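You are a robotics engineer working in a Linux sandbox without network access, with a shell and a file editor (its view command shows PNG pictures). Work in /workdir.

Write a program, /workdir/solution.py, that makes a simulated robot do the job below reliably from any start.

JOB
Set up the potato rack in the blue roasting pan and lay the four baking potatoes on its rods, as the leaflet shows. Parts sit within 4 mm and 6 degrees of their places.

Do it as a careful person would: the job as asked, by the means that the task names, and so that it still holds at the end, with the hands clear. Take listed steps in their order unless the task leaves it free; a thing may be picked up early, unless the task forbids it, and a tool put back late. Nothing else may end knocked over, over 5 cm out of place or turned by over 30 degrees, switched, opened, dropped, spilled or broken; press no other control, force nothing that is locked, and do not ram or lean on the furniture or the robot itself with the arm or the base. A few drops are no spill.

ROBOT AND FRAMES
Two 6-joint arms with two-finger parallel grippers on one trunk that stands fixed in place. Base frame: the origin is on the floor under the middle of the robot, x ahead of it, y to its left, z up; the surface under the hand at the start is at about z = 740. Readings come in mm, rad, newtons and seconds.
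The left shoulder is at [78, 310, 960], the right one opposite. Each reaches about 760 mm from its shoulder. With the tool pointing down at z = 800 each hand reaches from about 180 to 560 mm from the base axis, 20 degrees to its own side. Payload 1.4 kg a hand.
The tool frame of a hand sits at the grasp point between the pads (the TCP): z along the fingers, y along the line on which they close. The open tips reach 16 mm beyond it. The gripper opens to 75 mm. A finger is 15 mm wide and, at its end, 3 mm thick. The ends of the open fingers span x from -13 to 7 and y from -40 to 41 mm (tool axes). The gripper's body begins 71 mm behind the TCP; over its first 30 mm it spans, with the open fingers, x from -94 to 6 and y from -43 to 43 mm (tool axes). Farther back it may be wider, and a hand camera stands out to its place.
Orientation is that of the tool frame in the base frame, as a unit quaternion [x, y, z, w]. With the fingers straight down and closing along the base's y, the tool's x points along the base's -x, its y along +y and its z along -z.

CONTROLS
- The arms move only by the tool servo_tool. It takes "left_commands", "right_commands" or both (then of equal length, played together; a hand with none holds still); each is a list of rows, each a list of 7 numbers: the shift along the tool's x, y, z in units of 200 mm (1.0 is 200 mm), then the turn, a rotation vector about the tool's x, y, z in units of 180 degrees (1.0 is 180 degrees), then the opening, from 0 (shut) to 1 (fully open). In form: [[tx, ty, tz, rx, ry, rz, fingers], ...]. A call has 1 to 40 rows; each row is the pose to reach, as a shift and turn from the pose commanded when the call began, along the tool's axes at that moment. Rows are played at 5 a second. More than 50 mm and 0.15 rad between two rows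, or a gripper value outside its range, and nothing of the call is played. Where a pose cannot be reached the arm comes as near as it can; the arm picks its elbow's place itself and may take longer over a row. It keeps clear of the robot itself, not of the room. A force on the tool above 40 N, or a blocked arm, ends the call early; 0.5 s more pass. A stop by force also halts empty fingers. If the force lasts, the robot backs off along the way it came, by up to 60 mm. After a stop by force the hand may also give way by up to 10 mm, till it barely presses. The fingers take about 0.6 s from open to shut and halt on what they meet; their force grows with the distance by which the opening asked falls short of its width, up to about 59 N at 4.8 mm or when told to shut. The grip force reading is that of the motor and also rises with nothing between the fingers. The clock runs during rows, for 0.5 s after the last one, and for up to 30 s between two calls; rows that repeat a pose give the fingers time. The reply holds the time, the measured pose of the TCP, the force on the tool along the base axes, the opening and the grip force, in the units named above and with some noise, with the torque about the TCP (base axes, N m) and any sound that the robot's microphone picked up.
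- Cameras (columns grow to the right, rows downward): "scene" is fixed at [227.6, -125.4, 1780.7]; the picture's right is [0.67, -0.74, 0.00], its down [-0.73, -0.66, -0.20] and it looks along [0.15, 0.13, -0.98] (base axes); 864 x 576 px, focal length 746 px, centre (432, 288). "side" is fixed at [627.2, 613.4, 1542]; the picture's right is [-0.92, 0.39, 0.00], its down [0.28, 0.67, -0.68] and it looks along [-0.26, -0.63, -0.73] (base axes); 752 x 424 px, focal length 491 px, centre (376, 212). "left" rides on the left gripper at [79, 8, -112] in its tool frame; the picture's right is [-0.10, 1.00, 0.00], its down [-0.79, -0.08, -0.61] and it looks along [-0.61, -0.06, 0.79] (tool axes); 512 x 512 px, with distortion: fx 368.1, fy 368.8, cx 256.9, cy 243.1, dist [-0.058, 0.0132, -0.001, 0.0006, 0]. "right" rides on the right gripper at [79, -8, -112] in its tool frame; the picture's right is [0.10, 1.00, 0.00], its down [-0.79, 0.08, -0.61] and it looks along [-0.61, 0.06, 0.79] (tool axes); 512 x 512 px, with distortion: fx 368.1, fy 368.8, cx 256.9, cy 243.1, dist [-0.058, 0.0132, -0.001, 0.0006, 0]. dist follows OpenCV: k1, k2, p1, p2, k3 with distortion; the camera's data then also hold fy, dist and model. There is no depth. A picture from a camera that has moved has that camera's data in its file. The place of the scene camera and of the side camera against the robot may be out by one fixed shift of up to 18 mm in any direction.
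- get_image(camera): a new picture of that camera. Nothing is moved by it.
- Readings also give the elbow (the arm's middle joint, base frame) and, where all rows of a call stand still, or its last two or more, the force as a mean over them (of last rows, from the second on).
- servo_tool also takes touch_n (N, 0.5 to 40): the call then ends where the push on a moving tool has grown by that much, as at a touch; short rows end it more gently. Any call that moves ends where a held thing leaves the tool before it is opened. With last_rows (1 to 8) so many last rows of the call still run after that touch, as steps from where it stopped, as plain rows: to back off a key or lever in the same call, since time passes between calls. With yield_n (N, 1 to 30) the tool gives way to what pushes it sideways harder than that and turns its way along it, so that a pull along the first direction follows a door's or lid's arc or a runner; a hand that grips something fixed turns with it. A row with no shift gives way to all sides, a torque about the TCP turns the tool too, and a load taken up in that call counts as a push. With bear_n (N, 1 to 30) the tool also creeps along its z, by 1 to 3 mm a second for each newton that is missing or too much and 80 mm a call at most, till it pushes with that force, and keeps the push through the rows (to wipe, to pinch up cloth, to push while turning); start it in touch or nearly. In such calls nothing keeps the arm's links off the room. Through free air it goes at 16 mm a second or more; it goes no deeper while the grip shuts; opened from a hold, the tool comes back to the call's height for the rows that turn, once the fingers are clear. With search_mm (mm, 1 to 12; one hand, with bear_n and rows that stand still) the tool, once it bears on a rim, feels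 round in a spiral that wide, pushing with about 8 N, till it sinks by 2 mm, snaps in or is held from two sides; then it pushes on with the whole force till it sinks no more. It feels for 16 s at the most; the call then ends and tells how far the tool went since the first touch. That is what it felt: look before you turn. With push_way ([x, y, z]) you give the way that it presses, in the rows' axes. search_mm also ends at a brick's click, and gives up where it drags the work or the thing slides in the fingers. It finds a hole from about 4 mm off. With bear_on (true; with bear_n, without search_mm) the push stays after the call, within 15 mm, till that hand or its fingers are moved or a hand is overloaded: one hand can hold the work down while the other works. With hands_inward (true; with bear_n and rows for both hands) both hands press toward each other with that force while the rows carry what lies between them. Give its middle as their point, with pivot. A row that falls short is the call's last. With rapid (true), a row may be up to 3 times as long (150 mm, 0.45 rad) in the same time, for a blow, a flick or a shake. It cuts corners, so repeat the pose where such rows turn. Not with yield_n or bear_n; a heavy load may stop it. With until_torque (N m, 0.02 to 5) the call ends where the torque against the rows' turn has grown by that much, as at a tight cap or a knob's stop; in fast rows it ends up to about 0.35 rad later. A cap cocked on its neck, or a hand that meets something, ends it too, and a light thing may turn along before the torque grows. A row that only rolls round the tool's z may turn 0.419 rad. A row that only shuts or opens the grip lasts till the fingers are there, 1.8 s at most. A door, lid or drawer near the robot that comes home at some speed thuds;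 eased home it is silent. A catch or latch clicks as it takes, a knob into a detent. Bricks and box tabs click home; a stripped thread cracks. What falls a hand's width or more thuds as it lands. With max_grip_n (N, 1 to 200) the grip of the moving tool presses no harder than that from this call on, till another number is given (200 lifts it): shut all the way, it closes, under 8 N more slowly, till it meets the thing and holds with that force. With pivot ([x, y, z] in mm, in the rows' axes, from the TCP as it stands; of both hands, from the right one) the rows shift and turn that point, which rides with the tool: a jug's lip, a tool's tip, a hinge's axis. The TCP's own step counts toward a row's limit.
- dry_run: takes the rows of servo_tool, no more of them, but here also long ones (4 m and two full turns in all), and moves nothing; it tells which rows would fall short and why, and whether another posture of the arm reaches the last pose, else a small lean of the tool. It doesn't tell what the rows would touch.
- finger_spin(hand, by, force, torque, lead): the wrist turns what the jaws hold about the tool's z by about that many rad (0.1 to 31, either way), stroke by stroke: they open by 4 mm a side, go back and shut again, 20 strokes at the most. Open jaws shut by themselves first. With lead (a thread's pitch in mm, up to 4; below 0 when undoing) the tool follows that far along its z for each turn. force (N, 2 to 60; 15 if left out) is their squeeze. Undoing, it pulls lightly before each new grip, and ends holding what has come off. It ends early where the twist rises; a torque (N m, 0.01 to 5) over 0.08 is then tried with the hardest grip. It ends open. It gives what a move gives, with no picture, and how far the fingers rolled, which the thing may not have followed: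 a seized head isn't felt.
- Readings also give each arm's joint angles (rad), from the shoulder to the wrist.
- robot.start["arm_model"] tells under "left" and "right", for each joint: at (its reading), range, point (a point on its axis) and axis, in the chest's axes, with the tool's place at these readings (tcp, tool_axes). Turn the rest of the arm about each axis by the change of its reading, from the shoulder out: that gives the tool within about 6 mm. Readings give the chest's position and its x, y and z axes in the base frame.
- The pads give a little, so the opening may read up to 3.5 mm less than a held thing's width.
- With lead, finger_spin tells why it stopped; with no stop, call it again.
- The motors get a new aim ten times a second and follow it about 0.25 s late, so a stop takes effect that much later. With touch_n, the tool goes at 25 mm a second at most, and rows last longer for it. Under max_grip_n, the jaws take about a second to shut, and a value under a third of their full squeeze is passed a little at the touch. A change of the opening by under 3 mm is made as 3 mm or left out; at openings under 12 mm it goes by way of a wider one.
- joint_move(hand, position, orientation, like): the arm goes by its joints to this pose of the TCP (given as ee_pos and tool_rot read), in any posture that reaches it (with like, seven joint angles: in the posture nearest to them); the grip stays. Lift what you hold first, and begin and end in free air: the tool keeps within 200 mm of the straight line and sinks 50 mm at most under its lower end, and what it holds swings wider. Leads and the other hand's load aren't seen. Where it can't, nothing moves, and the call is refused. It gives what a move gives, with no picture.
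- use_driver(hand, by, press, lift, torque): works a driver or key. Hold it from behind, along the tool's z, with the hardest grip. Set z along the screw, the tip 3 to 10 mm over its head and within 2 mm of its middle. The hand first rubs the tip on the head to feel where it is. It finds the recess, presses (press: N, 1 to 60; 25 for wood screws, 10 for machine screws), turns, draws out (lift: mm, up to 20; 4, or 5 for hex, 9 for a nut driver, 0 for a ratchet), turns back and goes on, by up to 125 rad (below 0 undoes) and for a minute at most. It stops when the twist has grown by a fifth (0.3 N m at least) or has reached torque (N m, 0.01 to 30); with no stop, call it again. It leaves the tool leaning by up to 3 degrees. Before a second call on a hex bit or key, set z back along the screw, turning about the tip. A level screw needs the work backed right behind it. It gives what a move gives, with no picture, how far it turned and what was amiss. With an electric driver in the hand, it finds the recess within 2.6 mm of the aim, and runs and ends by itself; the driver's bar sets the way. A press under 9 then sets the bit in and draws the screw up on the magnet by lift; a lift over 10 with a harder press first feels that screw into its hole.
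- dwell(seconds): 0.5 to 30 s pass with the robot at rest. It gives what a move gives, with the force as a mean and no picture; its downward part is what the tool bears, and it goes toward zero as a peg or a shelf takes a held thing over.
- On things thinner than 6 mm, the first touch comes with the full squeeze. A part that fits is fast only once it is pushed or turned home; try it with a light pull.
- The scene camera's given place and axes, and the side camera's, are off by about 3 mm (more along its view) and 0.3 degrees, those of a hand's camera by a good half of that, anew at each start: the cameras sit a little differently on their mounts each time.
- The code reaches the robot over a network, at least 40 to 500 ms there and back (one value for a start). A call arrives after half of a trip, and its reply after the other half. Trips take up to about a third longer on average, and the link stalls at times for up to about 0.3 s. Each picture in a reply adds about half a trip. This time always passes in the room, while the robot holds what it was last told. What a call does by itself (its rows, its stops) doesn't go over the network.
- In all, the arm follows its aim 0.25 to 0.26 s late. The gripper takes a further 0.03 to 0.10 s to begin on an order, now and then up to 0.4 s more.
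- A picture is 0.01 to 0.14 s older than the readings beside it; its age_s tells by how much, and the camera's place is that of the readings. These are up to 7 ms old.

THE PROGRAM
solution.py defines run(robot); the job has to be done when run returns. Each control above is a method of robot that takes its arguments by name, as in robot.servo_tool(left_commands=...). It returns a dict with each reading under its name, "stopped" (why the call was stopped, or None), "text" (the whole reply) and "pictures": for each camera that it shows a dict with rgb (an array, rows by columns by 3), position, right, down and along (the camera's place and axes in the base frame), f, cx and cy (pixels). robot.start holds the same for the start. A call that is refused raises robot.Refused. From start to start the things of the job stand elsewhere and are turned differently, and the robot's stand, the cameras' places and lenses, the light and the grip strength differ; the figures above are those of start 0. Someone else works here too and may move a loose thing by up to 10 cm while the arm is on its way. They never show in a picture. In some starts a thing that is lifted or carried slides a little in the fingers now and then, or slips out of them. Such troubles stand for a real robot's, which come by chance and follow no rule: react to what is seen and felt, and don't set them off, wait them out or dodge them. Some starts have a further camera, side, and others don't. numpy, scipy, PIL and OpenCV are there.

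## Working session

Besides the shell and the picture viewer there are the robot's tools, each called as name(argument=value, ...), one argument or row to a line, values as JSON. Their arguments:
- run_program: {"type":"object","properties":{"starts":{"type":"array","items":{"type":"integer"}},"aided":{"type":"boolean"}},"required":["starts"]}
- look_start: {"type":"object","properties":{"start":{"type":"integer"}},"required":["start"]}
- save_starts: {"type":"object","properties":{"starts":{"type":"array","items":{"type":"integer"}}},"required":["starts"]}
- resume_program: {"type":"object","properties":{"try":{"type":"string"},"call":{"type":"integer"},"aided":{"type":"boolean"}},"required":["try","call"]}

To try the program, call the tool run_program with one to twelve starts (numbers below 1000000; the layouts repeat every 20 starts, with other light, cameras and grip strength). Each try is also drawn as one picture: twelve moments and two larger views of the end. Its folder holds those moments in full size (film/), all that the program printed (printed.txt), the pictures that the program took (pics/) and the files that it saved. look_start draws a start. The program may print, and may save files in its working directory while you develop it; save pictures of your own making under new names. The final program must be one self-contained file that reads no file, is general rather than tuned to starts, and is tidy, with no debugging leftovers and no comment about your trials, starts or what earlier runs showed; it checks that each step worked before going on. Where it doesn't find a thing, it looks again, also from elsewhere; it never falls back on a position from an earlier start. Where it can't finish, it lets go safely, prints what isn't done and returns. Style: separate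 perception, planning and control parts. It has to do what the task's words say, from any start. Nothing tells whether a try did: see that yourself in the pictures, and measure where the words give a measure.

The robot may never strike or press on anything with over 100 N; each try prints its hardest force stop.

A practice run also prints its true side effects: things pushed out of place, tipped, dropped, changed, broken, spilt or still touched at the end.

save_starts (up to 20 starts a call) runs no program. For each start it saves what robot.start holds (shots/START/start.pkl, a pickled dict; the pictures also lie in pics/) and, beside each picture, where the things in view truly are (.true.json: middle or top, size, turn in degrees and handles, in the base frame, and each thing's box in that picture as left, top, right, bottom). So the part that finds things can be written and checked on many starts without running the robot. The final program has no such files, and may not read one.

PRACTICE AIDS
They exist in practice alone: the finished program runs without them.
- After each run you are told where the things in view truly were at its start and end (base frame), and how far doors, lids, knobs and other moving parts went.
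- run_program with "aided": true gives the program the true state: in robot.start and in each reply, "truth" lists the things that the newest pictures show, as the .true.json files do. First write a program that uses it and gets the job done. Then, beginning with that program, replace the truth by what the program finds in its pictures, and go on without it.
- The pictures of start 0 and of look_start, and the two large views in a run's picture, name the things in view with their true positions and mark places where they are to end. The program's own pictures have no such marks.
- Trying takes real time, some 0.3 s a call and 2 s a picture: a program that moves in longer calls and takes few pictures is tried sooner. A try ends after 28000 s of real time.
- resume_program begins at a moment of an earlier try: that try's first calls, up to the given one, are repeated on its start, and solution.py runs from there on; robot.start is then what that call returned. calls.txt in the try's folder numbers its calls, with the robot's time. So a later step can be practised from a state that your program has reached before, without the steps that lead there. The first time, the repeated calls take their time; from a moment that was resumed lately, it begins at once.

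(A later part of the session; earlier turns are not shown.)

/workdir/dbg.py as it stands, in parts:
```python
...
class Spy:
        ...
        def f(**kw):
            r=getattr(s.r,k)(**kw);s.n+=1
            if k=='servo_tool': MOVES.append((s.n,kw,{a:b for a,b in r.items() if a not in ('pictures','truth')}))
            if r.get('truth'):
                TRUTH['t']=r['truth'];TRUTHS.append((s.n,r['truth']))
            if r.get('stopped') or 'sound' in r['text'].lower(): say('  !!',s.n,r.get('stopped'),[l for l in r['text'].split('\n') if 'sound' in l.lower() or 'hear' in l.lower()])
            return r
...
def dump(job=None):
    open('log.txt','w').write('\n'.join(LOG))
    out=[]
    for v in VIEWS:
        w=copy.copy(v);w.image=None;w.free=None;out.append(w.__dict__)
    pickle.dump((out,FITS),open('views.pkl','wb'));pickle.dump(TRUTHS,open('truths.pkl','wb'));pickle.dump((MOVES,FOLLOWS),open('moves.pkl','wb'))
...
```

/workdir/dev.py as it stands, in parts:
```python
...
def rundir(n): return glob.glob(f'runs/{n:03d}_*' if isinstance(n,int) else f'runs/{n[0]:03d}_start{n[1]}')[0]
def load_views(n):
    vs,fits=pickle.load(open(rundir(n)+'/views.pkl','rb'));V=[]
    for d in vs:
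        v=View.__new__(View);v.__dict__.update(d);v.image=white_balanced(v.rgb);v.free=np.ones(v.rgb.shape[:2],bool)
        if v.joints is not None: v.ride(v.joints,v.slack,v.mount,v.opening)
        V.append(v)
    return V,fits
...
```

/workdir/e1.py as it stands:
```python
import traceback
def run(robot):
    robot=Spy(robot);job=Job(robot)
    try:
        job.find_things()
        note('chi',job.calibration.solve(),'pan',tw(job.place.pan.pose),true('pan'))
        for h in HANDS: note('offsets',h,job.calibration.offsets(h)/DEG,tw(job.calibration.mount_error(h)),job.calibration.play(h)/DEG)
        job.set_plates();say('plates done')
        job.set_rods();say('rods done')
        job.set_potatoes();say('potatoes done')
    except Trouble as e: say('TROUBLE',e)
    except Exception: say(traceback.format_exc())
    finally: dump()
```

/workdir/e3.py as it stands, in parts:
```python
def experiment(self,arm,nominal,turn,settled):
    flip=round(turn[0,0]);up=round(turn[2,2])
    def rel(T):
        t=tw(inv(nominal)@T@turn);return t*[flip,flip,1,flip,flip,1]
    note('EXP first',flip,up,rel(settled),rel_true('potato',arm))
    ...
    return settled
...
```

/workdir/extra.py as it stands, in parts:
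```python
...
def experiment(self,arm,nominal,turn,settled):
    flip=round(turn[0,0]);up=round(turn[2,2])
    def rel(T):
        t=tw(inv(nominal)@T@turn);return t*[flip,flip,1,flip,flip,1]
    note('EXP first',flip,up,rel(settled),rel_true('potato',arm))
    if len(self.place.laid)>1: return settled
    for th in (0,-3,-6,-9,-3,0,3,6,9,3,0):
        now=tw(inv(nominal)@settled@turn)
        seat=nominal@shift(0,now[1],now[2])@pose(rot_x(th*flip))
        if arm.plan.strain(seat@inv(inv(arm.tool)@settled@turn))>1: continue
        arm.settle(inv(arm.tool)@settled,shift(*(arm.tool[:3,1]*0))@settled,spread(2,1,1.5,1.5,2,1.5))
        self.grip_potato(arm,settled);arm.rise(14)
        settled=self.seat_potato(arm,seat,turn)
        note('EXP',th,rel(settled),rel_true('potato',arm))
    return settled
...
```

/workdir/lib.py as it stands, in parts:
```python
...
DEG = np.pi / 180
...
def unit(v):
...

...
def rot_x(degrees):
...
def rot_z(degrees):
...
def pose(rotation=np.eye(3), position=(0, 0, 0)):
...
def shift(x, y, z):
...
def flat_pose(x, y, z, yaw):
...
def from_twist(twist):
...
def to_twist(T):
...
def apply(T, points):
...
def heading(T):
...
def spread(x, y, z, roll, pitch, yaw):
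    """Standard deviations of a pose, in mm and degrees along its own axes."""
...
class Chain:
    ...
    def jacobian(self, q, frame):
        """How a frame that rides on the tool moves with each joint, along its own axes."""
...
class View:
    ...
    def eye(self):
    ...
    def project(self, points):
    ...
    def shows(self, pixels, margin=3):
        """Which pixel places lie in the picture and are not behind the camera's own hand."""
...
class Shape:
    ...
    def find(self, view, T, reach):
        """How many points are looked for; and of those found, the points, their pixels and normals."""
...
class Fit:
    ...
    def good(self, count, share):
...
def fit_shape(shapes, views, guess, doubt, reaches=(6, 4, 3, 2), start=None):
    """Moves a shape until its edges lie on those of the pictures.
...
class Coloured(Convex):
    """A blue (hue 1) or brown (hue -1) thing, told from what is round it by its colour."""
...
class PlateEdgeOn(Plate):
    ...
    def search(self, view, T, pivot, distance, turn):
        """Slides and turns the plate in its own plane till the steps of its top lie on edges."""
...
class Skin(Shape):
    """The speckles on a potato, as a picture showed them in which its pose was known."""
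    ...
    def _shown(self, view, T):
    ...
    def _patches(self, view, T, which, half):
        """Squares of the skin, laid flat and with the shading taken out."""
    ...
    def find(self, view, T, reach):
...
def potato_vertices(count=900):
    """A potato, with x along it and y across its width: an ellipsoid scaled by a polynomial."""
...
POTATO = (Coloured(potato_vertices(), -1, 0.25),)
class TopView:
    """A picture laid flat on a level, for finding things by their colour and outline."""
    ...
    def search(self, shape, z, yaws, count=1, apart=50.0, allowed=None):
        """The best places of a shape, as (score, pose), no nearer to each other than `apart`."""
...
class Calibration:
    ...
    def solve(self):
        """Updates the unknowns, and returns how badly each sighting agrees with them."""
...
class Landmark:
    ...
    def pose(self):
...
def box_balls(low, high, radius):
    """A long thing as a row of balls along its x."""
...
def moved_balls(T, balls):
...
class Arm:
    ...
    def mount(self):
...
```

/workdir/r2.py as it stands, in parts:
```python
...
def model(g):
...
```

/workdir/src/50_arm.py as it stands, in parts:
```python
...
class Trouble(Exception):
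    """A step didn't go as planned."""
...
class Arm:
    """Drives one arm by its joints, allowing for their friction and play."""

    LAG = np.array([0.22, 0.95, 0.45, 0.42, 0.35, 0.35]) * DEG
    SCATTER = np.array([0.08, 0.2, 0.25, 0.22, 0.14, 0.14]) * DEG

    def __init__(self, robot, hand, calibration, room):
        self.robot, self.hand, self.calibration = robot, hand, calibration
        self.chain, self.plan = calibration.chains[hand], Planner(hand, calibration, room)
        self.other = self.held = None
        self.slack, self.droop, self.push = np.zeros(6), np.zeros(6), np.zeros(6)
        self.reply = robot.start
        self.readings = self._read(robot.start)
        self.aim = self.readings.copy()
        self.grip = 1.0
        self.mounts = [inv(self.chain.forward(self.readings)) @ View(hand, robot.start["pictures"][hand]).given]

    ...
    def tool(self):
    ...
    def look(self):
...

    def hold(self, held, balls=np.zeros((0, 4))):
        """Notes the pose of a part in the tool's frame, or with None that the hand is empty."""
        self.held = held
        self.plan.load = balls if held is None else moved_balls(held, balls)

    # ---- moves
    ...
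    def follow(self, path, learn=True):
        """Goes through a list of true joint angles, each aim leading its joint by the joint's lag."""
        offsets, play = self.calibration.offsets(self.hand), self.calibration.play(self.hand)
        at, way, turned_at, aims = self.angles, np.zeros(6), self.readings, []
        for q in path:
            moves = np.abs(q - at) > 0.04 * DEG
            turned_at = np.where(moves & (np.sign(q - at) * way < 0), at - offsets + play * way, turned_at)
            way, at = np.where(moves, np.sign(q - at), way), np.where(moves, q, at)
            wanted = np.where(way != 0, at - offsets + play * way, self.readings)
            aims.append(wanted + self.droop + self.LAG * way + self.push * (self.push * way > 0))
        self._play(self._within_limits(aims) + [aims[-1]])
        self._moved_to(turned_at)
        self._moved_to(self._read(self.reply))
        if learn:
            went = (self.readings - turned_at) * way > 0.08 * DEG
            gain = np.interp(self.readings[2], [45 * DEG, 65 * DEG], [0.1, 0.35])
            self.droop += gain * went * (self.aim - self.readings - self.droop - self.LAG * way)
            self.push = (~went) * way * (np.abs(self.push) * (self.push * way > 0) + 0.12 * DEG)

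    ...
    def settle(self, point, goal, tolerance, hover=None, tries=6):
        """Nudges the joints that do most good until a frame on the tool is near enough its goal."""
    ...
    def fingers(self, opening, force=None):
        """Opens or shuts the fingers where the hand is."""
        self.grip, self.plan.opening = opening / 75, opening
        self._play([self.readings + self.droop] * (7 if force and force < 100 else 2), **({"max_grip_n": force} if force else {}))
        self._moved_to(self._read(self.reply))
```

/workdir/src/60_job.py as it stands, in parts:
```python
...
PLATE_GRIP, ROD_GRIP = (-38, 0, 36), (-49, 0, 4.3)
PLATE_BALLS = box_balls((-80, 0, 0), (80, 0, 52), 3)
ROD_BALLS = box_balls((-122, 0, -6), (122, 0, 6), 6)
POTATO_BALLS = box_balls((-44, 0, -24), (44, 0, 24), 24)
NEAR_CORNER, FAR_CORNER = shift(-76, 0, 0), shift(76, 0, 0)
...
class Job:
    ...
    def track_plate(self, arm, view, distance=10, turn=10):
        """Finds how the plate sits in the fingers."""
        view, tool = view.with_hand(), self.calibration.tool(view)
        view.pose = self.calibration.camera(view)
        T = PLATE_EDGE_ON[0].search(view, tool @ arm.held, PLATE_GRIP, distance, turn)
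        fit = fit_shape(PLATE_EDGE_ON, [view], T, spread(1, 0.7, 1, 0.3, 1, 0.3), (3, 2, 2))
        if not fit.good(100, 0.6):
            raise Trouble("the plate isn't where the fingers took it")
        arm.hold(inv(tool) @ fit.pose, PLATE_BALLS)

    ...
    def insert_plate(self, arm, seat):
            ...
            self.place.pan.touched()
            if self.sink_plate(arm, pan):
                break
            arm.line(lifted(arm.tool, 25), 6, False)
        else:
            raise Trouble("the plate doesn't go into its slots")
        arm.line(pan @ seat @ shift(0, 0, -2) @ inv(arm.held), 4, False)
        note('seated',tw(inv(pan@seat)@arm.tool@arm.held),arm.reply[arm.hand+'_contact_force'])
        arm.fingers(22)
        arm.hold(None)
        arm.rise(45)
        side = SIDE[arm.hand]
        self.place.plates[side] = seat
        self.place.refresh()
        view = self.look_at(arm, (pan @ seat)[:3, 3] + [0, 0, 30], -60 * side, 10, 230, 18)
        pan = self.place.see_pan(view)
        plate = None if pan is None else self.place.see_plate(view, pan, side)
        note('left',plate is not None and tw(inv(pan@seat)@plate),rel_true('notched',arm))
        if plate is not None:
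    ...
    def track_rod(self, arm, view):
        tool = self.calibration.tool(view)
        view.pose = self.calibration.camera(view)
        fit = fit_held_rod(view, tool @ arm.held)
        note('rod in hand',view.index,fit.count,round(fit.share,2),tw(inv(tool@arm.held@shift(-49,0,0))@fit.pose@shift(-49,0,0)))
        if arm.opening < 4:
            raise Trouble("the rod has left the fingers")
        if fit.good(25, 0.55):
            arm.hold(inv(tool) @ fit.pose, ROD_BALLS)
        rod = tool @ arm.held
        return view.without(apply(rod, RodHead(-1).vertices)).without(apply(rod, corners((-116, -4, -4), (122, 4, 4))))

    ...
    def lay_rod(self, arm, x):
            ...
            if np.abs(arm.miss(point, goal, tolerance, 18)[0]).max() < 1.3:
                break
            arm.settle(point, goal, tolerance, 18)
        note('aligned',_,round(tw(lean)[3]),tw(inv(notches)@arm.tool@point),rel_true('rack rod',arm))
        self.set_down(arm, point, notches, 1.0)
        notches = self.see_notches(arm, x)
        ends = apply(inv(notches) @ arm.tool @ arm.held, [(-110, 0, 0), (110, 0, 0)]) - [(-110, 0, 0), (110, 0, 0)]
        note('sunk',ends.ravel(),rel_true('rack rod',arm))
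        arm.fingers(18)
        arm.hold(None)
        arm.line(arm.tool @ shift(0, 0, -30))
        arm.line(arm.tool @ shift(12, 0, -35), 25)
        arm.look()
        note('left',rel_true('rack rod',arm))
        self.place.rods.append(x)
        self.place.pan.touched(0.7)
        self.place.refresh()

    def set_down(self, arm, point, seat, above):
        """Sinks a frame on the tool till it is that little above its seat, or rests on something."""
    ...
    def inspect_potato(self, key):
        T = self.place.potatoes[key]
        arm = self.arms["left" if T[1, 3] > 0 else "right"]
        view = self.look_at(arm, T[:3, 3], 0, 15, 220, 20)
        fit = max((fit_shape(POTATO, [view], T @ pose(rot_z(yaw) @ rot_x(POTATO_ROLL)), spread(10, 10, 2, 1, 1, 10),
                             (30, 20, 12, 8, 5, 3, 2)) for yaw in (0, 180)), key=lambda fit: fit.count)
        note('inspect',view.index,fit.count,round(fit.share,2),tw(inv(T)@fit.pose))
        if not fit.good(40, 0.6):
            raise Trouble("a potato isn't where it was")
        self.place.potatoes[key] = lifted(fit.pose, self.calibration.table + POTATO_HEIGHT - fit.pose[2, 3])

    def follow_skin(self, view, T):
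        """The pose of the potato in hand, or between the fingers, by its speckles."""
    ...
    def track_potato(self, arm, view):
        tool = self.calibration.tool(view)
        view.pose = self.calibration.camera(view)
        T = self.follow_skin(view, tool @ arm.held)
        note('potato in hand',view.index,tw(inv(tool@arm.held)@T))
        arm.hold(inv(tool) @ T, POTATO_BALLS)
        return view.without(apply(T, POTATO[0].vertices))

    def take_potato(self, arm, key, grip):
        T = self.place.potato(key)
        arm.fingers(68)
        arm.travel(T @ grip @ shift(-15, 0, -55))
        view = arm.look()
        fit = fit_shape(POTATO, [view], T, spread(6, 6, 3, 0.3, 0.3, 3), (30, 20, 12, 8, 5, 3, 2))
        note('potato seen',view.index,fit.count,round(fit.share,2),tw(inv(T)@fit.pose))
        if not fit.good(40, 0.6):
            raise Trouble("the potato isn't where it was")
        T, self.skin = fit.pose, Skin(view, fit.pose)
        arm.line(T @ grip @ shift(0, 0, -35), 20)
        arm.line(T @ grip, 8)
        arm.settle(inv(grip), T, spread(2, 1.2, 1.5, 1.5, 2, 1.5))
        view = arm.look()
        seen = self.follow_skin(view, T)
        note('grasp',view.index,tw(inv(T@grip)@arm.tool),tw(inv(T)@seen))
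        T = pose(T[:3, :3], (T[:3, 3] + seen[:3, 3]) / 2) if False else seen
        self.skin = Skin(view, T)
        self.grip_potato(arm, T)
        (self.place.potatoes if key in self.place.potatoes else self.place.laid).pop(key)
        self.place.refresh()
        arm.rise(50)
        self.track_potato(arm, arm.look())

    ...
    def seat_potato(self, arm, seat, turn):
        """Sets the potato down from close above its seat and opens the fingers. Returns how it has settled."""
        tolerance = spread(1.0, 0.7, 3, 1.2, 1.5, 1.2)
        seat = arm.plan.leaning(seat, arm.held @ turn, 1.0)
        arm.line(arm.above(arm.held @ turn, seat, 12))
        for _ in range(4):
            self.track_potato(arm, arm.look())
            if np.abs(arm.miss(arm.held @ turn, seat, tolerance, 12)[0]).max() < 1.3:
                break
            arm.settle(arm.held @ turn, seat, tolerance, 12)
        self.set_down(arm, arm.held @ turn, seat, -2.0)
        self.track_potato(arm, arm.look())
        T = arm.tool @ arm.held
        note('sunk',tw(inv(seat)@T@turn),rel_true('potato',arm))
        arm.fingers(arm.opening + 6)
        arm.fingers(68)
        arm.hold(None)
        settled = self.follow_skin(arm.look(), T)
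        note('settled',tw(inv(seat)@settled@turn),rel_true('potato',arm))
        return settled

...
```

```bash
cd /workdir && python3 - <<'E'
p='src/50_arm.py';s=open(p).read()
s=s.replace("""    SCATTER = np.array([0.08""","""    GIVE = np.array([0, 0.65, 2.1, 4.4, 4.4, 0]) * DEG / 1000
    SCATTER = np.array([0.08""")
s=s.replace("        self.other = self.held = None\n","        self.other = self.held = None\n        self.weight = 0.0\n")
s=s.replace('''    def hold(self, held, balls=np.zeros((0, 4))):
        """Notes the pose of a part in the tool's frame, or with None that the hand is empty."""
        self.held = held
        self.plan.load = balls if held is None else moved_balls(held, balls)
''','''    def hold(self, held, load=None):
        """Notes the pose of a part in the tool's frame, and its balls and weight when it is first taken."""
        self.held = held
        self.balls, self.weight = load or (self.balls, self.weight)
        self.plan.load = moved_balls(held, self.balls)

    def let_go(self, opening):
        self.held, self.weight, self.plan.load = None, 0.0, np.zeros((0, 4))
        self.fingers(opening)

    def sag(self):
        """By how much the aims have to lead the joints for the weight of the arm and its load."""
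        return self.droop + self.weight * self.GIVE * self.chain.jacobian(self.readings, shift(*self.tool[:3, 3]))[2]
''')
s=s.replace("        self.weight = 0.0\n","        self.balls, self.weight = np.zeros((0, 4)), 0.0\n")
s=s.replace("at, way, turned_at, aims = self.angles, np.zeros(6), self.readings, []","at, way, turned_at, aims, sag = self.angles, np.zeros(6), self.readings, [], self.sag()")
s=s.replace("aims.append(wanted + self.droop + self.LAG","aims.append(wanted + sag + self.LAG")
s=s.replace("(self.aim - self.readings - self.droop - self.LAG * way)","(self.aim - self.readings - sag - self.LAG * way)")
s=s.replace("[self.readings + self.droop] *","[self.readings + self.sag()] *")
open(p,'w').write(s)
p='src/60_job.py';s=open(p).read()
s=s.replace("PLATE_BALLS = box_balls((-80, 0, 0), (80, 0, 52), 3)","PLATE_LOAD = box_balls((-80, 0, 0), (80, 0, 52), 3), 0.45")
s=s.replace("ROD_BALLS = box_balls((-122, 0, -6), (122, 0, 6), 6)","ROD_LOAD = box_balls((-122, 0, -6), (122, 0, 6), 6), 0.4")
s=s.replace("POTATO_BALLS = box_balls((-44, 0, -24), (44, 0, 24), 24)","POTATO_LOAD = box_balls((-44, 0, -24), (44, 0, 24), 24), 1.0")
s=s.replace("fit.pose, PLATE_BALLS)","fit.pose)").replace("fit.pose, ROD_BALLS)","fit.pose)").replace("@ T, POTATO_BALLS)","@ T)").replace("_BALLS","_LOAD")
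s=s.replace("        arm.fingers(22)\n        arm.hold(None)\n","        arm.let_go(22)\n").replace("        arm.fingers(18)\n        arm.hold(None)\n","        arm.let_go(18)\n")
s=s.replace("""        arm.fingers(arm.opening + 6)
        arm.fingers(68)
        arm.hold(None)
""","""        arm.let_go(arm.opening + 6)
        arm.fingers(68)
""")
s=s.replace("        T = pose(T[:3, :3], (T[:3, 3] + seen[:3, 3]) / 2) if False else seen\n","        T = seen\n")
s=s.replace("        self.set_down(arm, arm.held @ turn, seat, -2.0)\n","        self.set_down(arm, arm.held @ turn, seat, -1.5)\n")
open(p,'w').write(s)
p='e3.py';s=open(p).read()
s=s.replace("        arm.settle(inv(arm.tool)@settled,shift(*(arm.tool[:3,1]*0))@settled,spread(2,1,1.5,1.5,2,1.5))\n","""        g=inv(settled@turn)@arm.tool;g[:3,3]=g[:3,2]*-7
        arm.settle(inv(g),settled@turn,spread(2,1,1.5,1.5,2,1.5));settled=self.follow_skin(arm.look(),settled)
""")
s=s.replace("    if len(self.place.laid)>1: return settled\n","    if len(self.place.laid)>1: raise Trouble('enough')\n")
open(p,'w').write(s)
E
cat dbg.py e3.py e1.py > extra.py; ./build.sh extra.py; grep -n "hold(" src/60_job.py
```

```text
88:        arm.hold(inv(tool) @ fit.pose)
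107:        arm.hold(inv(grip), PLATE_LOAD)
188:            arm.hold(inv(tool) @ fit.pose)
204:        arm.hold(inv(grip), ROD_LOAD)
312:        arm.hold(inv(tool) @ T)
344:        arm.hold(shift(0, -held[1, 3], 0) @ held, POTATO_LOAD)
```

run_program(
  starts=[0,11],
  aided=true,
)

```text
start 0: the program ran to its end; ended at 563 s after 410 calls; force stops 0; side effects: none; picture: runs/017_start0/film.png
truly, at the start (base frame, mm): roasting pan middle [535.0, -57.0, 754.0], turned -91.0 degrees; notched plate middle [350.0, -19.0, 772.0], turned -103.0 degrees; notched plate middle [396.0, -30.0, 772.0], turned -103.0 degrees; rack rod middle [490.0, -260.0, 762.0], turned -16.0 degrees; rack rod middle [481.0, -291.0, 762.0], turned -16.0 degrees; rack rod middle [472.0, -323.0, 762.0], turned -16.0 degrees; rack rod middle [464.0, -355.0, 762.0], turned -16.0 degrees; baking potato middle [434.0, 140.0, 760.0], turned -6.0 degrees; baking potato middle [436.0, 238.0, 760.0], turned 175.0 degrees; baking potato middle [561.0, 150.0, 760.0], turned -178.0 degrees; baking potato middle [560.0, 228.0, 760.0], turned 7.0 degrees; plate holder middle [373.0, -25.0, 749.0], turned -103.0 degrees; rod rest middle [477.0, -308.0, 751.0], turned -106.0 degrees; ricing disc middle [480.0, -500.0, 761.0], turned -90.0 degrees; spacer sleeve middle [380.0, -530.0, 761.0], turned -90.0 degrees; disc rest middle [480.0, -500.0, 750.0], turned -90.0 degrees
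truly, at the end (base frame, mm): roasting pan middle [535.0, -57.0, 754.0], turned -91.0 degrees; notched plate middle [537.0, 53.0, 770.0], turned -1.0 degrees; notched plate middle [532.0, -167.0, 770.0], turned 179.0 degrees; rack rod middle [514.0, -58.0, 788.0], turned 89.0 degrees; rack rod middle [480.0, -57.0, 788.0], turned 89.0 degrees; rack rod middle [591.0, -58.0, 788.0], turned 89.0 degrees; rack rod middle [555.0, -58.0, 788.0], turned 89.0 degrees; baking potato middle [577.0, -5.0, 807.0], turned 89.0 degrees; baking potato middle [436.0, 238.0, 760.0], turned 175.0 degrees; baking potato middle [498.0, -112.0, 808.0], turned 91.0 degrees; baking potato middle [574.0, -108.0, 808.0], turned -90.0 degrees; plate holder middle [372.0, -25.0, 749.0], turned -103.0 degrees; rod rest middle [477.0, -308.0, 751.0], turned -106.0 degrees; rack leaflet middle [736.0, -50.0, 873.0], turned -90.0 degrees; spacer sleeve middle [380.0, -530.0, 761.0], turned -90.0 degrees; spacer sleeve middle [380.0, -600.0, 761.0], turned -90.0 degrees
plates done
rods done
TROUBLE enough

start 11: the program ran to its end; ended at 469 s after 364 calls; force stops 0; side effects: roast potato3 is still touched; picture: runs/017_start11/film.png
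truly, at the start (base frame, mm): roasting pan middle [570.0, -53.0, 754.0], turned -85.0 degrees; notched plate middle [393.0, 1.0, 772.0], turned -92.0 degrees; notched plate middle [441.0, -1.0, 772.0], turned -92.0 degrees; rack rod middle [477.0, -235.0, 762.0], turned -3.0 degrees; rack rod middle [476.0, -268.0, 762.0], turned -3.0 degrees; rack rod middle [474.0, -301.0, 762.0], turned -3.0 degrees; rack rod middle [473.0, -334.0, 762.0], turned -3.0 degrees; baking potato middle [484.0, 140.0, 760.0], turned -6.0 degrees; baking potato middle [486.0, 238.0, 760.0], turned 175.0 degrees; baking potato middle [611.0, 150.0, 760.0], turned -178.0 degrees; baking potato middle [610.0, 228.0, 760.0], turned 7.0 degrees; spacer sleeve middle [430.0, -530.0, 761.0], turned -90.0 degrees; spacer sleeve middle [430.0, -600.0, 761.0], turned -90.0 degrees; ricing disc middle [530.0, -500.0, 761.0], turned -90.0 degrees; disc rest middle [530.0, -500.0, 750.0], turned -90.0 degrees; press plunger middle [530.0, -600.0, 797.0], turned -90.0 degrees
truly, at the end (base frame, mm): roasting pan middle [570.0, -53.0, 754.0], turned -85.0 degrees; notched plate middle [560.0, 57.0, 770.0], turned 5.0 degrees; notched plate middle [581.0, -162.0, 770.0], turned -175.0 degrees; rack rod middle [550.0, -55.0, 788.0], turned 95.0 degrees; rack rod middle [515.0, -58.0, 788.0], turned 96.0 degrees; rack rod middle [626.0, -47.0, 788.0], turned 95.0 degrees; rack rod middle [591.0, -49.0, 788.0], turned 95.0 degrees; baking potato middle [484.0, 140.0, 760.0], turned -6.0 degrees; baking potato middle [486.0, 238.0, 760.0], turned 175.0 degrees; baking potato middle [606.0, 1.0, 807.0], turned 96.0 degrees; baking potato middle [531.0, -3.0, 821.0], turned -84.0 degrees; plate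 holder middle [417.0, 0.0, 749.0], turned -92.0 degrees; rack leaflet middle [786.0, -50.0, 873.0], turned -90.0 degrees; spacer sleeve middle [430.0, -530.0, 761.0], turned -90.0 degrees; spacer sleeve middle [430.0, -600.0, 761.0], turned -90.0 degrees; rod rest middle [475.0, -285.0, 751.0], turned -93.0 degrees
plates done
rods done
TROUBLE the potato isn't where it was
```

```bash
cd /workdir && for s in 0 11; do echo == $s; grep -v "^   fit" runs/017_start$s/log.txt | sed -n '/rods done/,$p' | grep -E "^(MOVE|EXP|laid|TROUBLE|sunk)" | cut -c1-140 | sed "s/array//; s/'TRUE', //; s/  */ /g" | awk '/^sunk/{printf "%s  => ",$0;next}{print}'; done
```

```text
== 0
MOVE right 3 (38, 52) [ 0. -0. 0. 0. 0. -0.] [ -4.31 1.15 5.4 -11.56 -37.86 3.98] 2.1
sunk [ 1.08 -3.3 2.14 -0.95 2.66 0.5 ] ([42.1, 51.7, 69.0], 0, 2)  => EXP first 1 1 [ 0.45 -1.1 0.33 -11.13 2.37 -1.25] ([40.1, 51.7, 67.0], 0, 11)
sunk [ 2.27 0.25 1.93 -0.56 1.53 1.16] ([42.1, 52.7, 69.0], 0, 4)  => EXP -3 [ 1.65 -0.19 0.72 -11.49 1.52 -1.92] ([40.1, 52.7, 67.0], -1, 11)
laid 61 (38, 52) 25 0.81 [ 2.83 2.23 2.4 -1.37 -11.53 -2.69] ([2.1, 0.7, -1.0], -1, 11)
MOVE left 0 (-38, 52) [-0. -0. 0. 6. 0. 0.] [ -3.71 0.31 5.93 -2.92 -31.99 0.84] 2.2
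sunk [ 0.91 1.93 1.79 0.8 -0.32 0.54] ([-37.9, 50.3, 70.0], 0, 7)  => EXP first 1 1 [ 4.58 2.77 3.2 6.79 2.39 -0.58] ([-37.8, 48.3, 69.0], -2, 7)
sunk [ 0.13 1.65 -0.57 0.24 0.21 1.01] ([-36.9, 52.4, 70.0], -1, 1)  => EXP 0 [ 1.41 1.93 3.43 4.25 1.31 -0.23] ([-37.9, 51.3, 68.0], -1, 5)
sunk [ 1.57 1.66 1.98 0.41 -2.51 -0.03] ([-36.9, 51.4, 70.0], -1, 1)  => EXP 0 [ 3.35 1.89 6.43 4.26 -2.61 -0.91] ([-37.9, 49.3, 68.0], -1, 6)
sunk [ 0.59 -0.03 -0.95 1.47 -1.84 -0.75] ([-37.9, 52.3, 69.0], -1, 6)  => EXP 3 [ 0.41 1.77 6.32 4.67 -2.65 -1.53] ([-36.9, 53.4, 68.0], -1, 6)
sunk [ 0.45 0.9 -1.25 0.25 -0.09 -0.42] ([-36.9, 52.4, 69.0], -1, 8)  => EXP 6 [-0.37 2.56 4.72 6.88 -0.32 -1.21] ([-36.9, 52.4, 68.0], -1, 8)
sunk [ 0.42 -0.13 -0.26 0.5 -1.26 -0.03] ([-35.9, 52.4, 69.0], 0, 10)  => EXP 9 [ 0.23 2.08 3.94 12.94 -0.64 0.83] ([-36.9, 52.4, 68.0], 1, 14)
laid 95 (38, 52) 31 0.53 [ 0.63 0.77 1.69 -1.08 -11.52 -3.91] ([2.1, 0.7, -1.0], 0, 13)
laid 95 (-38, 52) 36 0.39 [ 0.95 0.21 3.73 0.02 -12.92 -3.42] ([1.1, 0.4, 0.0], 1, 14)
MOVE right (-38, 52) (38, -52) [-0. 0. 0. -0. -0. 0.] [ -2.96 0.99 6.27 -8.86 -24.95 1.96] 0.2
sunk [ 0.77 -1.86 2.6 -0.66 -0.52 -0.36] ([39.9, -51.3, 69.0], 0, 3)  => EXP first -1 1 [-0.48 0.39 1.69 2.81 0.65 -0.27] ([38.9, -51.3, 68.0], 0, 5)
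sunk [-0.18 0.33 0.09 -0.28 -0.19 0.62] ([37.9, -52.3, 69.0], 1, 3)  => EXP 0 [ 0.08 -0.53 1.7 0.98 0.35 0.74] ([37.9, -52.3, 68.0], 1, 4)
sunk [ 0.92 -2.22 1.01 -0.29 0.18 0.12] ([40.9, -50.3, 70.0], 0, 3)  => EXP -3 [-0.5 0.07 1.86 2.32 1.08 -0.49] ([38.9, -51.3, 68.0], 0, 5)
sunk [ 1.5 -3.42 0.52 -0.86 -0.15 0.03] ([41.9, -50.3, 69.0], 1, 8)  => EXP 3 [-1.68 0.87 1.75 16.58 0.75 -0.27] ([39.9, -50.3, 68.0], 1, 19)
laid 117 (38, 52) 26 0.79 [ 3.23 1.75 2.3 -1.38 -11.51 -1.63] ([3.1, 0.7, -1.0], 0, 16)
laid 117 (38, -52) 33 0.57 [ 2.08 1.83 3. 1.21 -16.54 -2.61] ([1.9, 1.7, 0.0], 1, 19)
MOVE left 1 (-38, -52) [-0. -0. 0. 0. -0. 0.] [ -3.71 -1.23 5.81 11.69 -31.88 -3.35] 0.8
sunk [ 2.17 2.12 1.44 -0.81 0.56 0.97] ([-36.0, -55.6, 69.0], 2, 2)  => EXP first -1 1 [-1.88 -0.87 0.75 -0.63 -0.6 0.59] ([-36.0, -55.6, 68.0], 2, 2)
TROUBLE enough
== 11
MOVE left 2 (38, 52) [-0. -0. 0. 0. -0. -0.] [ -3.71 -1.83 5.65 17.53 -31.73 -5.03] 1.7
sunk [ 1.1 2.7 2.06 0.22 -0.1 -0.22] ([40.7, 51.7, 69.0], 0, 1)  => EXP first -1 1 [-1.18 -0.67 2.08 -5.08 -1.45 -3.39] ([39.6, 50.7, 68.0], -2, 6)
sunk [ 1.47 1.9 2.39 -2.92 1.58 -1.41] ([41.6, 50.6, 70.0], -1, 4)  => EXP 0 [-0.82 -1.11 2.06 -3.06 -0.45 -1.01] ([39.7, 51.7, 68.0], 0, 4)
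sunk [ 0.21 0.32 -0.82 0.94 0.35 0.58] ([40.7, 52.6, 68.0], 1, 5)  => EXP -3 [-0.05 -0.82 0.73 -9.95 -2.05 -2.82] ([40.7, 51.7, 67.0], -1, 11)
sunk [ 0.65 1.89 0.99 0.1 -0.44 0.74] ([41.7, 51.6, 68.0], 1, 6)  => EXP -6 [ -1.42 -1.29 0.66 -11.68 -0.98 -0.5 ] ([40.6, 50.7, 67.0], 1, 12)
laid 79 (38, 52) 39 0.68 [ 4.23 -0.68 1.87 0.7 -11.53 0.69] ([2.6, -1.3, -1.0], 1, 12)
MOVE left 0 (-38, 52) [-0. 0. 0. 0. 0. -0.] [ -4.31 0.58 5.49 -5.78 -37.96 1.99] 1.4
sunk [ 1.83 1.67 1.27 -0.12 -0.9 0.39] ([-36.6, 52.4, 69.0], 0, 4)  => EXP first 1 1 [ 4.69 0.07 2.66 1.45 2.97 -0.68] ([-38.7, 50.6, 68.0], -1, 4)
sunk [ 2.79 1.75 1.65 1.18 -0.76 0.2 ] ([-35.5, 53.3, 70.0], 1, 2)  => EXP 0 [ 3.57 0.98 4.65 4.09 0.08 -0.08] ([-36.6, 52.4, 68.0], 1, 6)
sunk [ 0.01 0.6 1.17 0.41 -1.31 -0.39] ([-35.2, 56.3, 69.0], 0, 3)  => EXP 0 [ 0.35 0.29 4.74 3.96 0.17 -0.61] ([-36.2, 56.4, 68.0], 0, 6)
TROUBLE the potato isn't where it was
```

```bash
cd /workdir
cat > s2.py <<'E'
from dev import *
def tablefit(v):
    top=TopView(v,(380,-100),(700,420),760);c=[T for s,T in top.search(POTATO[0],760.3,range(-90,90,10),3)]
    T=min(c,key=lambda T:norm(v.project(T[:3,3])-[256,100]))
    return max((fit_shape(POTATO,[v],T@pose(rot_z(y)@rot_x(13)),spread(10,10,5,.5,.5,10),(30,20,12,8,5,3,2)) for y in (0,180)),key=lambda f:f.count)
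import re
S=[]
for run in ((15,7),(17,0),(17,11),(14,8)):
    V,F=load_views(run)
    for l in open(rundir(run)+'/log.txt'):
        if l.startswith('inspect'):
            v=V[int(l.split()[1])];f=tablefit(v);S.append((run,v,f.pose,Skin(v,f.pose)))
for run,v,T,sk in S[:8]:
    print(run,round(heading(T)),[round(fit_shape([sk],[w],U,spread(2,2,2,2,2,2),(6,4,3)).share,1) for _,w,U,_ in S])
E
python3 s2.py
```

```text
(15, 7) 6 [1.0, 0.9, 0.9, 0.9, 1.0, 0.8, 0.9, 0.9, 1.0, 0.9, 0.9, 0.9, 1.0, 0.9, 0.9, 0.9]
(15, 7) -7 [1.0, 1.0, 0.9, 0.9, 0.9, 0.9, 0.9, 1.0, 1.0, 1.0, 0.9, 0.9, 1.0, 1.0, 1.0, 0.9]
(15, 7) 174 [0.9, 0.9, 1.0, 0.9, 0.9, 1.0, 1.0, 0.9, 0.9, 0.9, 0.9, 1.0, 0.9, 0.9, 1.0, 0.9]
(15, 7) -179 [0.9, 0.9, 0.9, 1.0, 0.9, 0.9, 1.0, 0.9, 0.9, 0.9, 0.9, 0.9, 0.9, 0.9, 0.9, 0.9]
(17, 0) 6 [1.0, 1.0, 0.9, 0.9, 1.0, 0.9, 0.9, 1.0, 1.0, 1.0, 1.0, 0.9, 1.0, 1.0, 0.9, 1.0]
(17, 0) -179 [0.9, 0.9, 1.0, 0.9, 0.9, 1.0, 1.0, 0.9, 0.9, 0.9, 0.9, 1.0, 0.9, 0.9, 1.0, 0.9]
(17, 0) 174 [0.9, 0.9, 1.0, 1.0, 0.9, 1.0, 1.0, 0.9, 0.9, 0.9, 1.0, 1.0, 0.9, 0.9, 1.0, 1.0]
(17, 0) -7 [0.9, 1.0, 0.9, 0.9, 1.0, 0.9, 0.9, 1.0, 0.9, 1.0, 0.9, 0.9, 1.0, 1.0, 0.9, 0.9]
```

```bash
cd /workdir && cat > pb1.py <<'E'
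# collect potato observations with initial poses
from dev import *
OBS=[];VS=[]
def add(v,T,inst): 
    if not any(w is v for w in VS): VS.append(v)
    OBS.append(dict(view=[i for i,w in enumerate(VS) if w is v][0],T=T,inst=inst))
for run in ((13,7),(14,7),(14,8),(14,11),(15,7),(15,8),(15,11),(16,0),(17,0),(17,11)):
    V,F=load_views(run);L=[l.split() for l in open(rundir(run)+'/log.txt') if not l.startswith('   fit')]
    lay=run[1];x0={7:484,8:484,11:484,0:434}[lay];y0={7:90,8:240,11:140,0:140}[lay]
    P=[flat_pose(x0+dx,y0+dy,760.3,yaw)@pose(rot_x(13)) for dx,dy,yaw in ((0,0,-6),(2,98,175),(127,10,-178),(126,88,7))]
    gone=set();last=None;held=None;n=0
    for l in L:
        if l[0]=='inspect' or l[:2]==['potato','seen'] or (l[0]=='grasp' and l[1].isdigit()):
            v=V[int(l[1] if l[1].isdigit() else l[2])];best=None
            if l[0]=='grasp':
                if last is None: continue
                f=fit_shape(POTATO,[v],P[last],spread(1,1,1,.3,.3,.5),(8,5,3));add(v,f.pose,(run,last));held=inv(v.pose)@f.pose;continue
            for k,T in enumerate(P):
                if k in gone or not v.shows(v.project(T[:3,3][None]))[0]: continue
                f=fit_shape(POTATO,[v],T,spread(10,10,2,.3,.3,3),(30,20,12,8,5,3,2))
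                if f.good(45,0.6):
                    add(v,f.pose,(run,k));d=norm(v.project(f.pose[:3,3])-[256,100])
                    if best is None or d<best[0]: best=(d,k,f.pose)
            if l[0]=='potato':
                last=None;held=None
                if best and best[0]<70:
                    last=best[1];P[last]=best[2];gone.add(last);n=0;sk=Skin(v,best[2]);held=inv(v.mount)@pose((v.mount@inv(v.pose)@best[2])[:3,:3],(0,0,7))
        elif l[:3]==['potato','in','hand'] and held is not None and n<4:
            v=V[int(l[3])];n+=1
            g=fit_shape(POTATO,[v],v.pose@held,spread(3,2,2,2,2,2),(20,12,8,5,3));k=fit_shape([sk],[v],g.pose,spread(3,2,2,4,2,2),(14,8,4,3))
            if k.good(20,0.4): held=inv(v.pose)@k.pose;add(v,k.pose,(run,'h',int(l[3])))
    print(run,len(OBS),len(VS))
for v in VS: v.truth=None
pickle.dump((OBS,VS),open('pb.pkl','wb'))
E
python3 pb1.py
cat > pb2.py <<'E'
from dev import *
import lib,sys
from scipy.sparse import lil_matrix,csr_matrix,vstack
OBS,VS=pickle.load(open('pb.pkl','rb'))
DEGS=(7,8);AX=np.array([44,27,21.]);R13=rot_x(13)
POW=[(i,j,n-i-j) for n in DEGS for i in range(n+1) for j in range(n+1-i)]
def dirs(count):
    k=np.arange(count)+.5;x,t=1-2*k/count,k*np.pi*(3-5**.5);return np.c_[x,np.sqrt(1-x*x)*np.cos(t),np.sqrt(1-x*x)*np.sin(t)]
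def basis(u): return np.stack([np.prod(u**p,axis=1) for p in POW],1)
U=dirs(3000);B=basis(U);s0=norm(potato_vertices(3000)@R13.T/AX,axis=1)
Q,Rr=np.linalg.qr(B/np.sqrt(3000));Ri=inv(Rr);c=Q.T@s0/np.sqrt(3000);c0=c.copy();NC=len(c)
def todir(p): return unit(p@R13.T/AX)
def surf(u): return (u*(basis(u)@Ri@c)[:,None]*AX)@R13
insts=sorted({o['inst'] for o in OBS},key=str);II={k:i for i,k in enumerate(insts)}
TI={k:[o['T'] for o in OBS if o['inst']==k][0] for k in insts};T0={k:T.copy() for k,T in TI.items()}
CAM=[v.pose.copy() for v in VS];CAM0=[T.copy() for T in CAM]
LU=dirs(420);LM=surf(LU);NL=420
oI=NC;oC=oI+6*len(insts);oL=oC+6*len(VS);N=oL+3*NL
def normals_at(P):
    u=todir(P);a=unit(np.cross(u,[.1,.2,1]));b=np.cross(u,a);n=unit(np.cross(surf(unit(u+.03*a))-surf(unit(u-.03*a)),surf(unit(u+.03*b))-surf(unit(u-.03*b))))
    return n*np.sign((n*P).sum(1,keepdims=True))
sk=Skin.__new__(Skin)
for it in range(9):
    shape=Coloured(surf(dirs(2500)),-1,0.25)
    sk.centres=LM;sk.normals=normals_at(LM);ac=unit(np.cross(sk.normals,[.1,.2,1]));sk.axes=np.stack([ac,np.cross(sk.normals,ac)],1)
    def posed(o):
        v=VS[o['view']];v.pose=CAM[o['view']];return v,(TI[o['inst']] if it else o['T'])
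    # templates: average over views
    acc=np.zeros((NL,19,19),np.float32);bestq=np.zeros(NL)
    for o in OBS:
        v,T=posed(o);w=np.flatnonzero(sk._shown(v,T));e=apply(inv(T),v.eye)-LM[w];q=(unit(e)*sk.normals[w]).sum(1)**2/np.maximum(norm(e,axis=1),110)
        for k,p,qq in zip(w,sk._patches(v,T,w,9),q):
            if it>=3: acc[k]+=p*qq**2
            elif qq>bestq[k]: acc[k]=p;bestq[k]=qq
    sk.patches=[a/(np.abs(a).max()+1e-12) for a in acc]
    H=np.zeros((N,N));g=np.zeros(N);rs=[];rk=[];rh=[]
    def push(cols,J,r,w):
        H[np.ix_(cols,cols)]+=J.T@(J*w[:,None]);g[cols]+=J.T@(w*r)
    for o in OBS:
        v,T0_=posed(o);T=TI[o['inst']];ii=oI+6*II[o['inst']];ic=oC+6*o['view']
        for kind in (0,1):
            n,P,M,Nn=(shape if kind==0 else sk).find(v,T0_,(5 if it<3 else 3))
            if len(P)<4: continue
            X=apply(T,P);r=((v.project(X)-M)*Nn).sum(1)
            G=np.stack([((v.project(X+.01*e)-v.project(X))*Nn).sum(1)/.01 for e in np.eye(3)],1)
            Gb=G@T[:3,:3];Ji=np.c_[Gb,np.cross(P,Gb)];Gc=G@v.pose[:3,:3];Jc=-np.c_[Gc,np.cross(apply(inv(v.pose),X),Gc)]
            sc=[8,4,2,1.5,1,.8,.7,.7,.7][it];w=1/(1+(r/sc)**2)/.7**2
            if kind==0:
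                u=todir(P);Js=(Gb*((u*AX)@R13)).sum(1)[:,None]*(basis(u)@Ri)
                push(np.r_[np.arange(NC),ii:ii+6,ic:ic+6],np.c_[Js,Ji,Jc],r,w);(rh if 'h' in o['inst'] else rs).append(r)
            else:
                idx=norm(P[:,None]-LM,axis=2).argmin(1);un,iv=np.unique(idx,return_inverse=True);Jl=np.zeros((len(P),3*len(un)))
                for a in range(3): Jl[np.arange(len(P)),3*iv+a]=Gb[:,a]
                push(np.r_[(oL+3*un[:,None]+np.arange(3)).ravel(),ii:ii+6,ic:ic+6],np.c_[Jl,Ji,Jc],r,w);rk.append(r)
    u=todir(LM);nn=sk.normals;d=((LM-surf(u))*nn).sum(1);Js=-(nn*((u*AX)@R13)).sum(1)[:,None]*(basis(u)@Ri)
    for k in range(NL):
        cols=np.r_[np.arange(NC),oL+3*k:oL+3*k+3];push(cols,np.r_[Js[k],nn[k]][None],d[k:k+1],np.array([1/.4**2/(1+(d[k]/.6)**2)]));H[cols[-3:],cols[-3:]]+=1/2.**2
    H[np.arange(NC),np.arange(NC)]+=1/.01**2;g[:NC]+=(c-c0)/.01**2
    for k in insts:
        ii=oI+6*II[k]+np.arange(6);T=TI[k]
        push(ii,np.eye(6),to_twist(inv(T0[k])@T),spread(5,5,5,5,5,5)**-2)
        if 'h' not in k:
            up=T[2,:3];want=np.array([0,np.sin(13*DEG),np.cos(13*DEG)]);sk_=np.array([[0,-up[2],up[1]],[up[2],0,-up[0]],[-up[1],up[0],0]])
            push(ii,np.c_[np.zeros((3,3)),sk_],up-want,np.full(3,1/(.4*DEG)**2))
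    for i in range(len(VS)): push(oC+6*i+np.arange(6),np.eye(6),to_twist(inv(CAM0[i])@CAM[i]),(spread(.5,.5,.5,.15,.15,.15) if VS[i].name=='left' else spread(2,2,2,.3,.3,.3))**-2)
    x=-np.linalg.solve(H,g);c=c+x[:NC];LM=LM+x[oL:].reshape(-1,3)
    for k in insts: TI[k]=TI[k]@from_twist(x[oI+6*II[k]:][:6])
    for i in range(len(VS)): CAM[i]=CAM[i]@from_twist(x[oC+6*i:][:6])
    md=lambda r:(len(np.concatenate(r)),np.median(np.abs(np.concatenate(r))).round(2))
    P=surf(U);zs=[TI[k][2,3] for k in insts if 'h' not in k]
    print(it,md(rs),md(rh),md(rk),P.min(0),P.max(0),'z',np.mean(zs).round(2),np.std(zs).round(2),'low',(P@R13.T)[:,2].min().round(2),flush=True)
pickle.dump((POW,Ri@c,surf(U),LM,sk.patches),open('pb_out.pkl','wb'))
print('change',np.percentile(norm(surf(U),axis=1)-norm(potato_vertices(3000),axis=1),[0,5,50,95,100]))
E
timeout 570 python3 pb2.py
```

```text
(13, 7) 12 5
(14, 7) 25 12
(14, 8) 39 19
(14, 11) 52 26
(15, 7) 73 40
(15, 8) 87 47
(15, 11) 107 61
(16, 0) 123 71
(17, 0) 153 93
(17, 11) 175 109
0 (10878, np.float64(0.96)) (3856, np.float64(1.75)) (25780, np.float64(1.08)) [-45.87 -27.27 -24.19] [44.92 26.38 19.63] z 761.08 1.79 low -23.54
1 (10863, np.float64(0.31)) (3947, np.float64(0.45)) (26862, np.float64(0.2)) [-45.78 -27.11 -23.73] [44.38 26.48 19.78] z 760.87 1.81 low -23.55
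2 (10859, np.float64(0.3)) (3946, np.float64(0.4)) (26546, np.float64(0.18)) [-45.65 -27.15 -23.6 ] [44.32 26.53 19.89] z 760.67 1.81 low -23.62
3 (10859, np.float64(0.29)) (3923, np.float64(0.34)) (27164, np.float64(0.16)) [-45.53 -27.13 -23.52] [44.31 26.59 20.  ] z 760.52 1.81 low -23.83
4 (10862, np.float64(0.29)) (3915, np.float64(0.31)) (26960, np.float64(0.15)) [-45.37 -27.1  -23.5 ] [44.23 26.67 20.12] z 760.35 1.81 low -24.05
5 (10862, np.float64(0.28)) (3905, np.float64(0.29)) (26874, np.float64(0.15)) [-45.23 -27.1  -23.69] [44.17 26.7  20.17] z 760.27 1.82 low -24.24
6 (10863, np.float64(0.28)) (3907, np.float64(0.28)) (26736, np.float64(0.14)) [-45.15 -27.07 -23.93] [44.15 26.73 20.25] z 760.17 1.82 low -24.41
7 (10861, np.float64(0.27)) (3902, np.float64(0.27)) (26736, np.float64(0.14)) [-45.14 -27.04 -24.03] [44.13 26.76 20.3 ] z 760.11 1.81 low -24.59
8 (10863, np.float64(0.27)) (3909, np.float64(0.26)) (26794, np.float64(0.13)) [-45.14 -27.01 -24.11] [44.1  26.78 20.34] z 760.07 1.81 low -24.73
change [-1.92 -0.94  0.46  1.86  4.94]
```

```bash
cd /workdir && python3 - <<'E'
s=open('pb2.py').read()
s=s.replace("    H[np.arange(NC),np.arange(NC)]+=1/.01**2;g[:NC]+=(c-c0)/.01**2\n","""    H[np.arange(NC),np.arange(NC)]+=1/.05**2;g[:NC]+=(c-c0)/.05**2
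    Pu=surf(U);low=Pu[(Pu@R13.T)[:,2]<-13][::3];ul=todir(low);um=todir(-low);Bl=basis(ul)@Ri;Bm=basis(um)@Ri
    push(np.arange(NC),Bl-Bm,(Bl-Bm)@c,np.full(len(ul),1/.05**2))
    k=(Pu@R13.T)[:,2].argmin();push(np.arange(NC),(U[k,2]*21*(basis(U[k:k+1])@Ri)),np.array([(Pu@R13.T)[k,2]+20.3]),np.array([1/.05**2]))
""")
s=s.replace("rs=[];rk=[];rh=[]","rs=[];rk=[];rh=[];CP=[]").replace("                u=todir(P);Js=(Gb","                CP.append(P[np.abs(r)<1]);u=todir(P);Js=(Gb")
s+="""
im=np.zeros((700,1900,3),np.uint8);P=surf(dirs(30000));CP=np.vstack(CP);old=potato_vertices(30000)
def dots(A,ox,oy,col):
    for a,b in A: cv2.circle(im,(int(ox+6*a),int(oy-6*b)),0,col,-1)
for k,x in enumerate((-32,-16,0,16,32)):
    for Q_,col in ((old,(255,80,0)),(P,(255,255,255)),(CP,(0,0,255))): dots(Q_[np.abs(Q_[:,0]-x)<.8][:,1:],190+380*k,170,col)
for k,(ax,ot) in enumerate(((1,2),(2,1))):
    for Q_,col in ((old,(255,80,0)),(P,(255,255,255)),(CP,(0,0,255))): dots(Q_[np.abs(Q_[:,ax])<.8][:,[0,ot]],350+700*k,520,col)
cv2.imwrite('v/a.png',im)
"""
open('pb2.py','w').write(s)
E
timeout 570 python3 pb2.py | tail -3
```

```text
7 (10854, np.float64(0.27)) (3901, np.float64(0.27)) (26826, np.float64(0.14)) [-44.59 -27.36 -21.86] [44.83 26.43 21.57] z 758.97 1.82 low -22.3
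8 (10851, np.float64(0.27)) (3900, np.float64(0.26)) (26954, np.float64(0.13)) [-44.74 -27.34 -21.89] [44.77 26.47 21.91] z 758.86 1.82 low -22.1
change [-3.93 -2.9   0.25  3.66  5.83]
```

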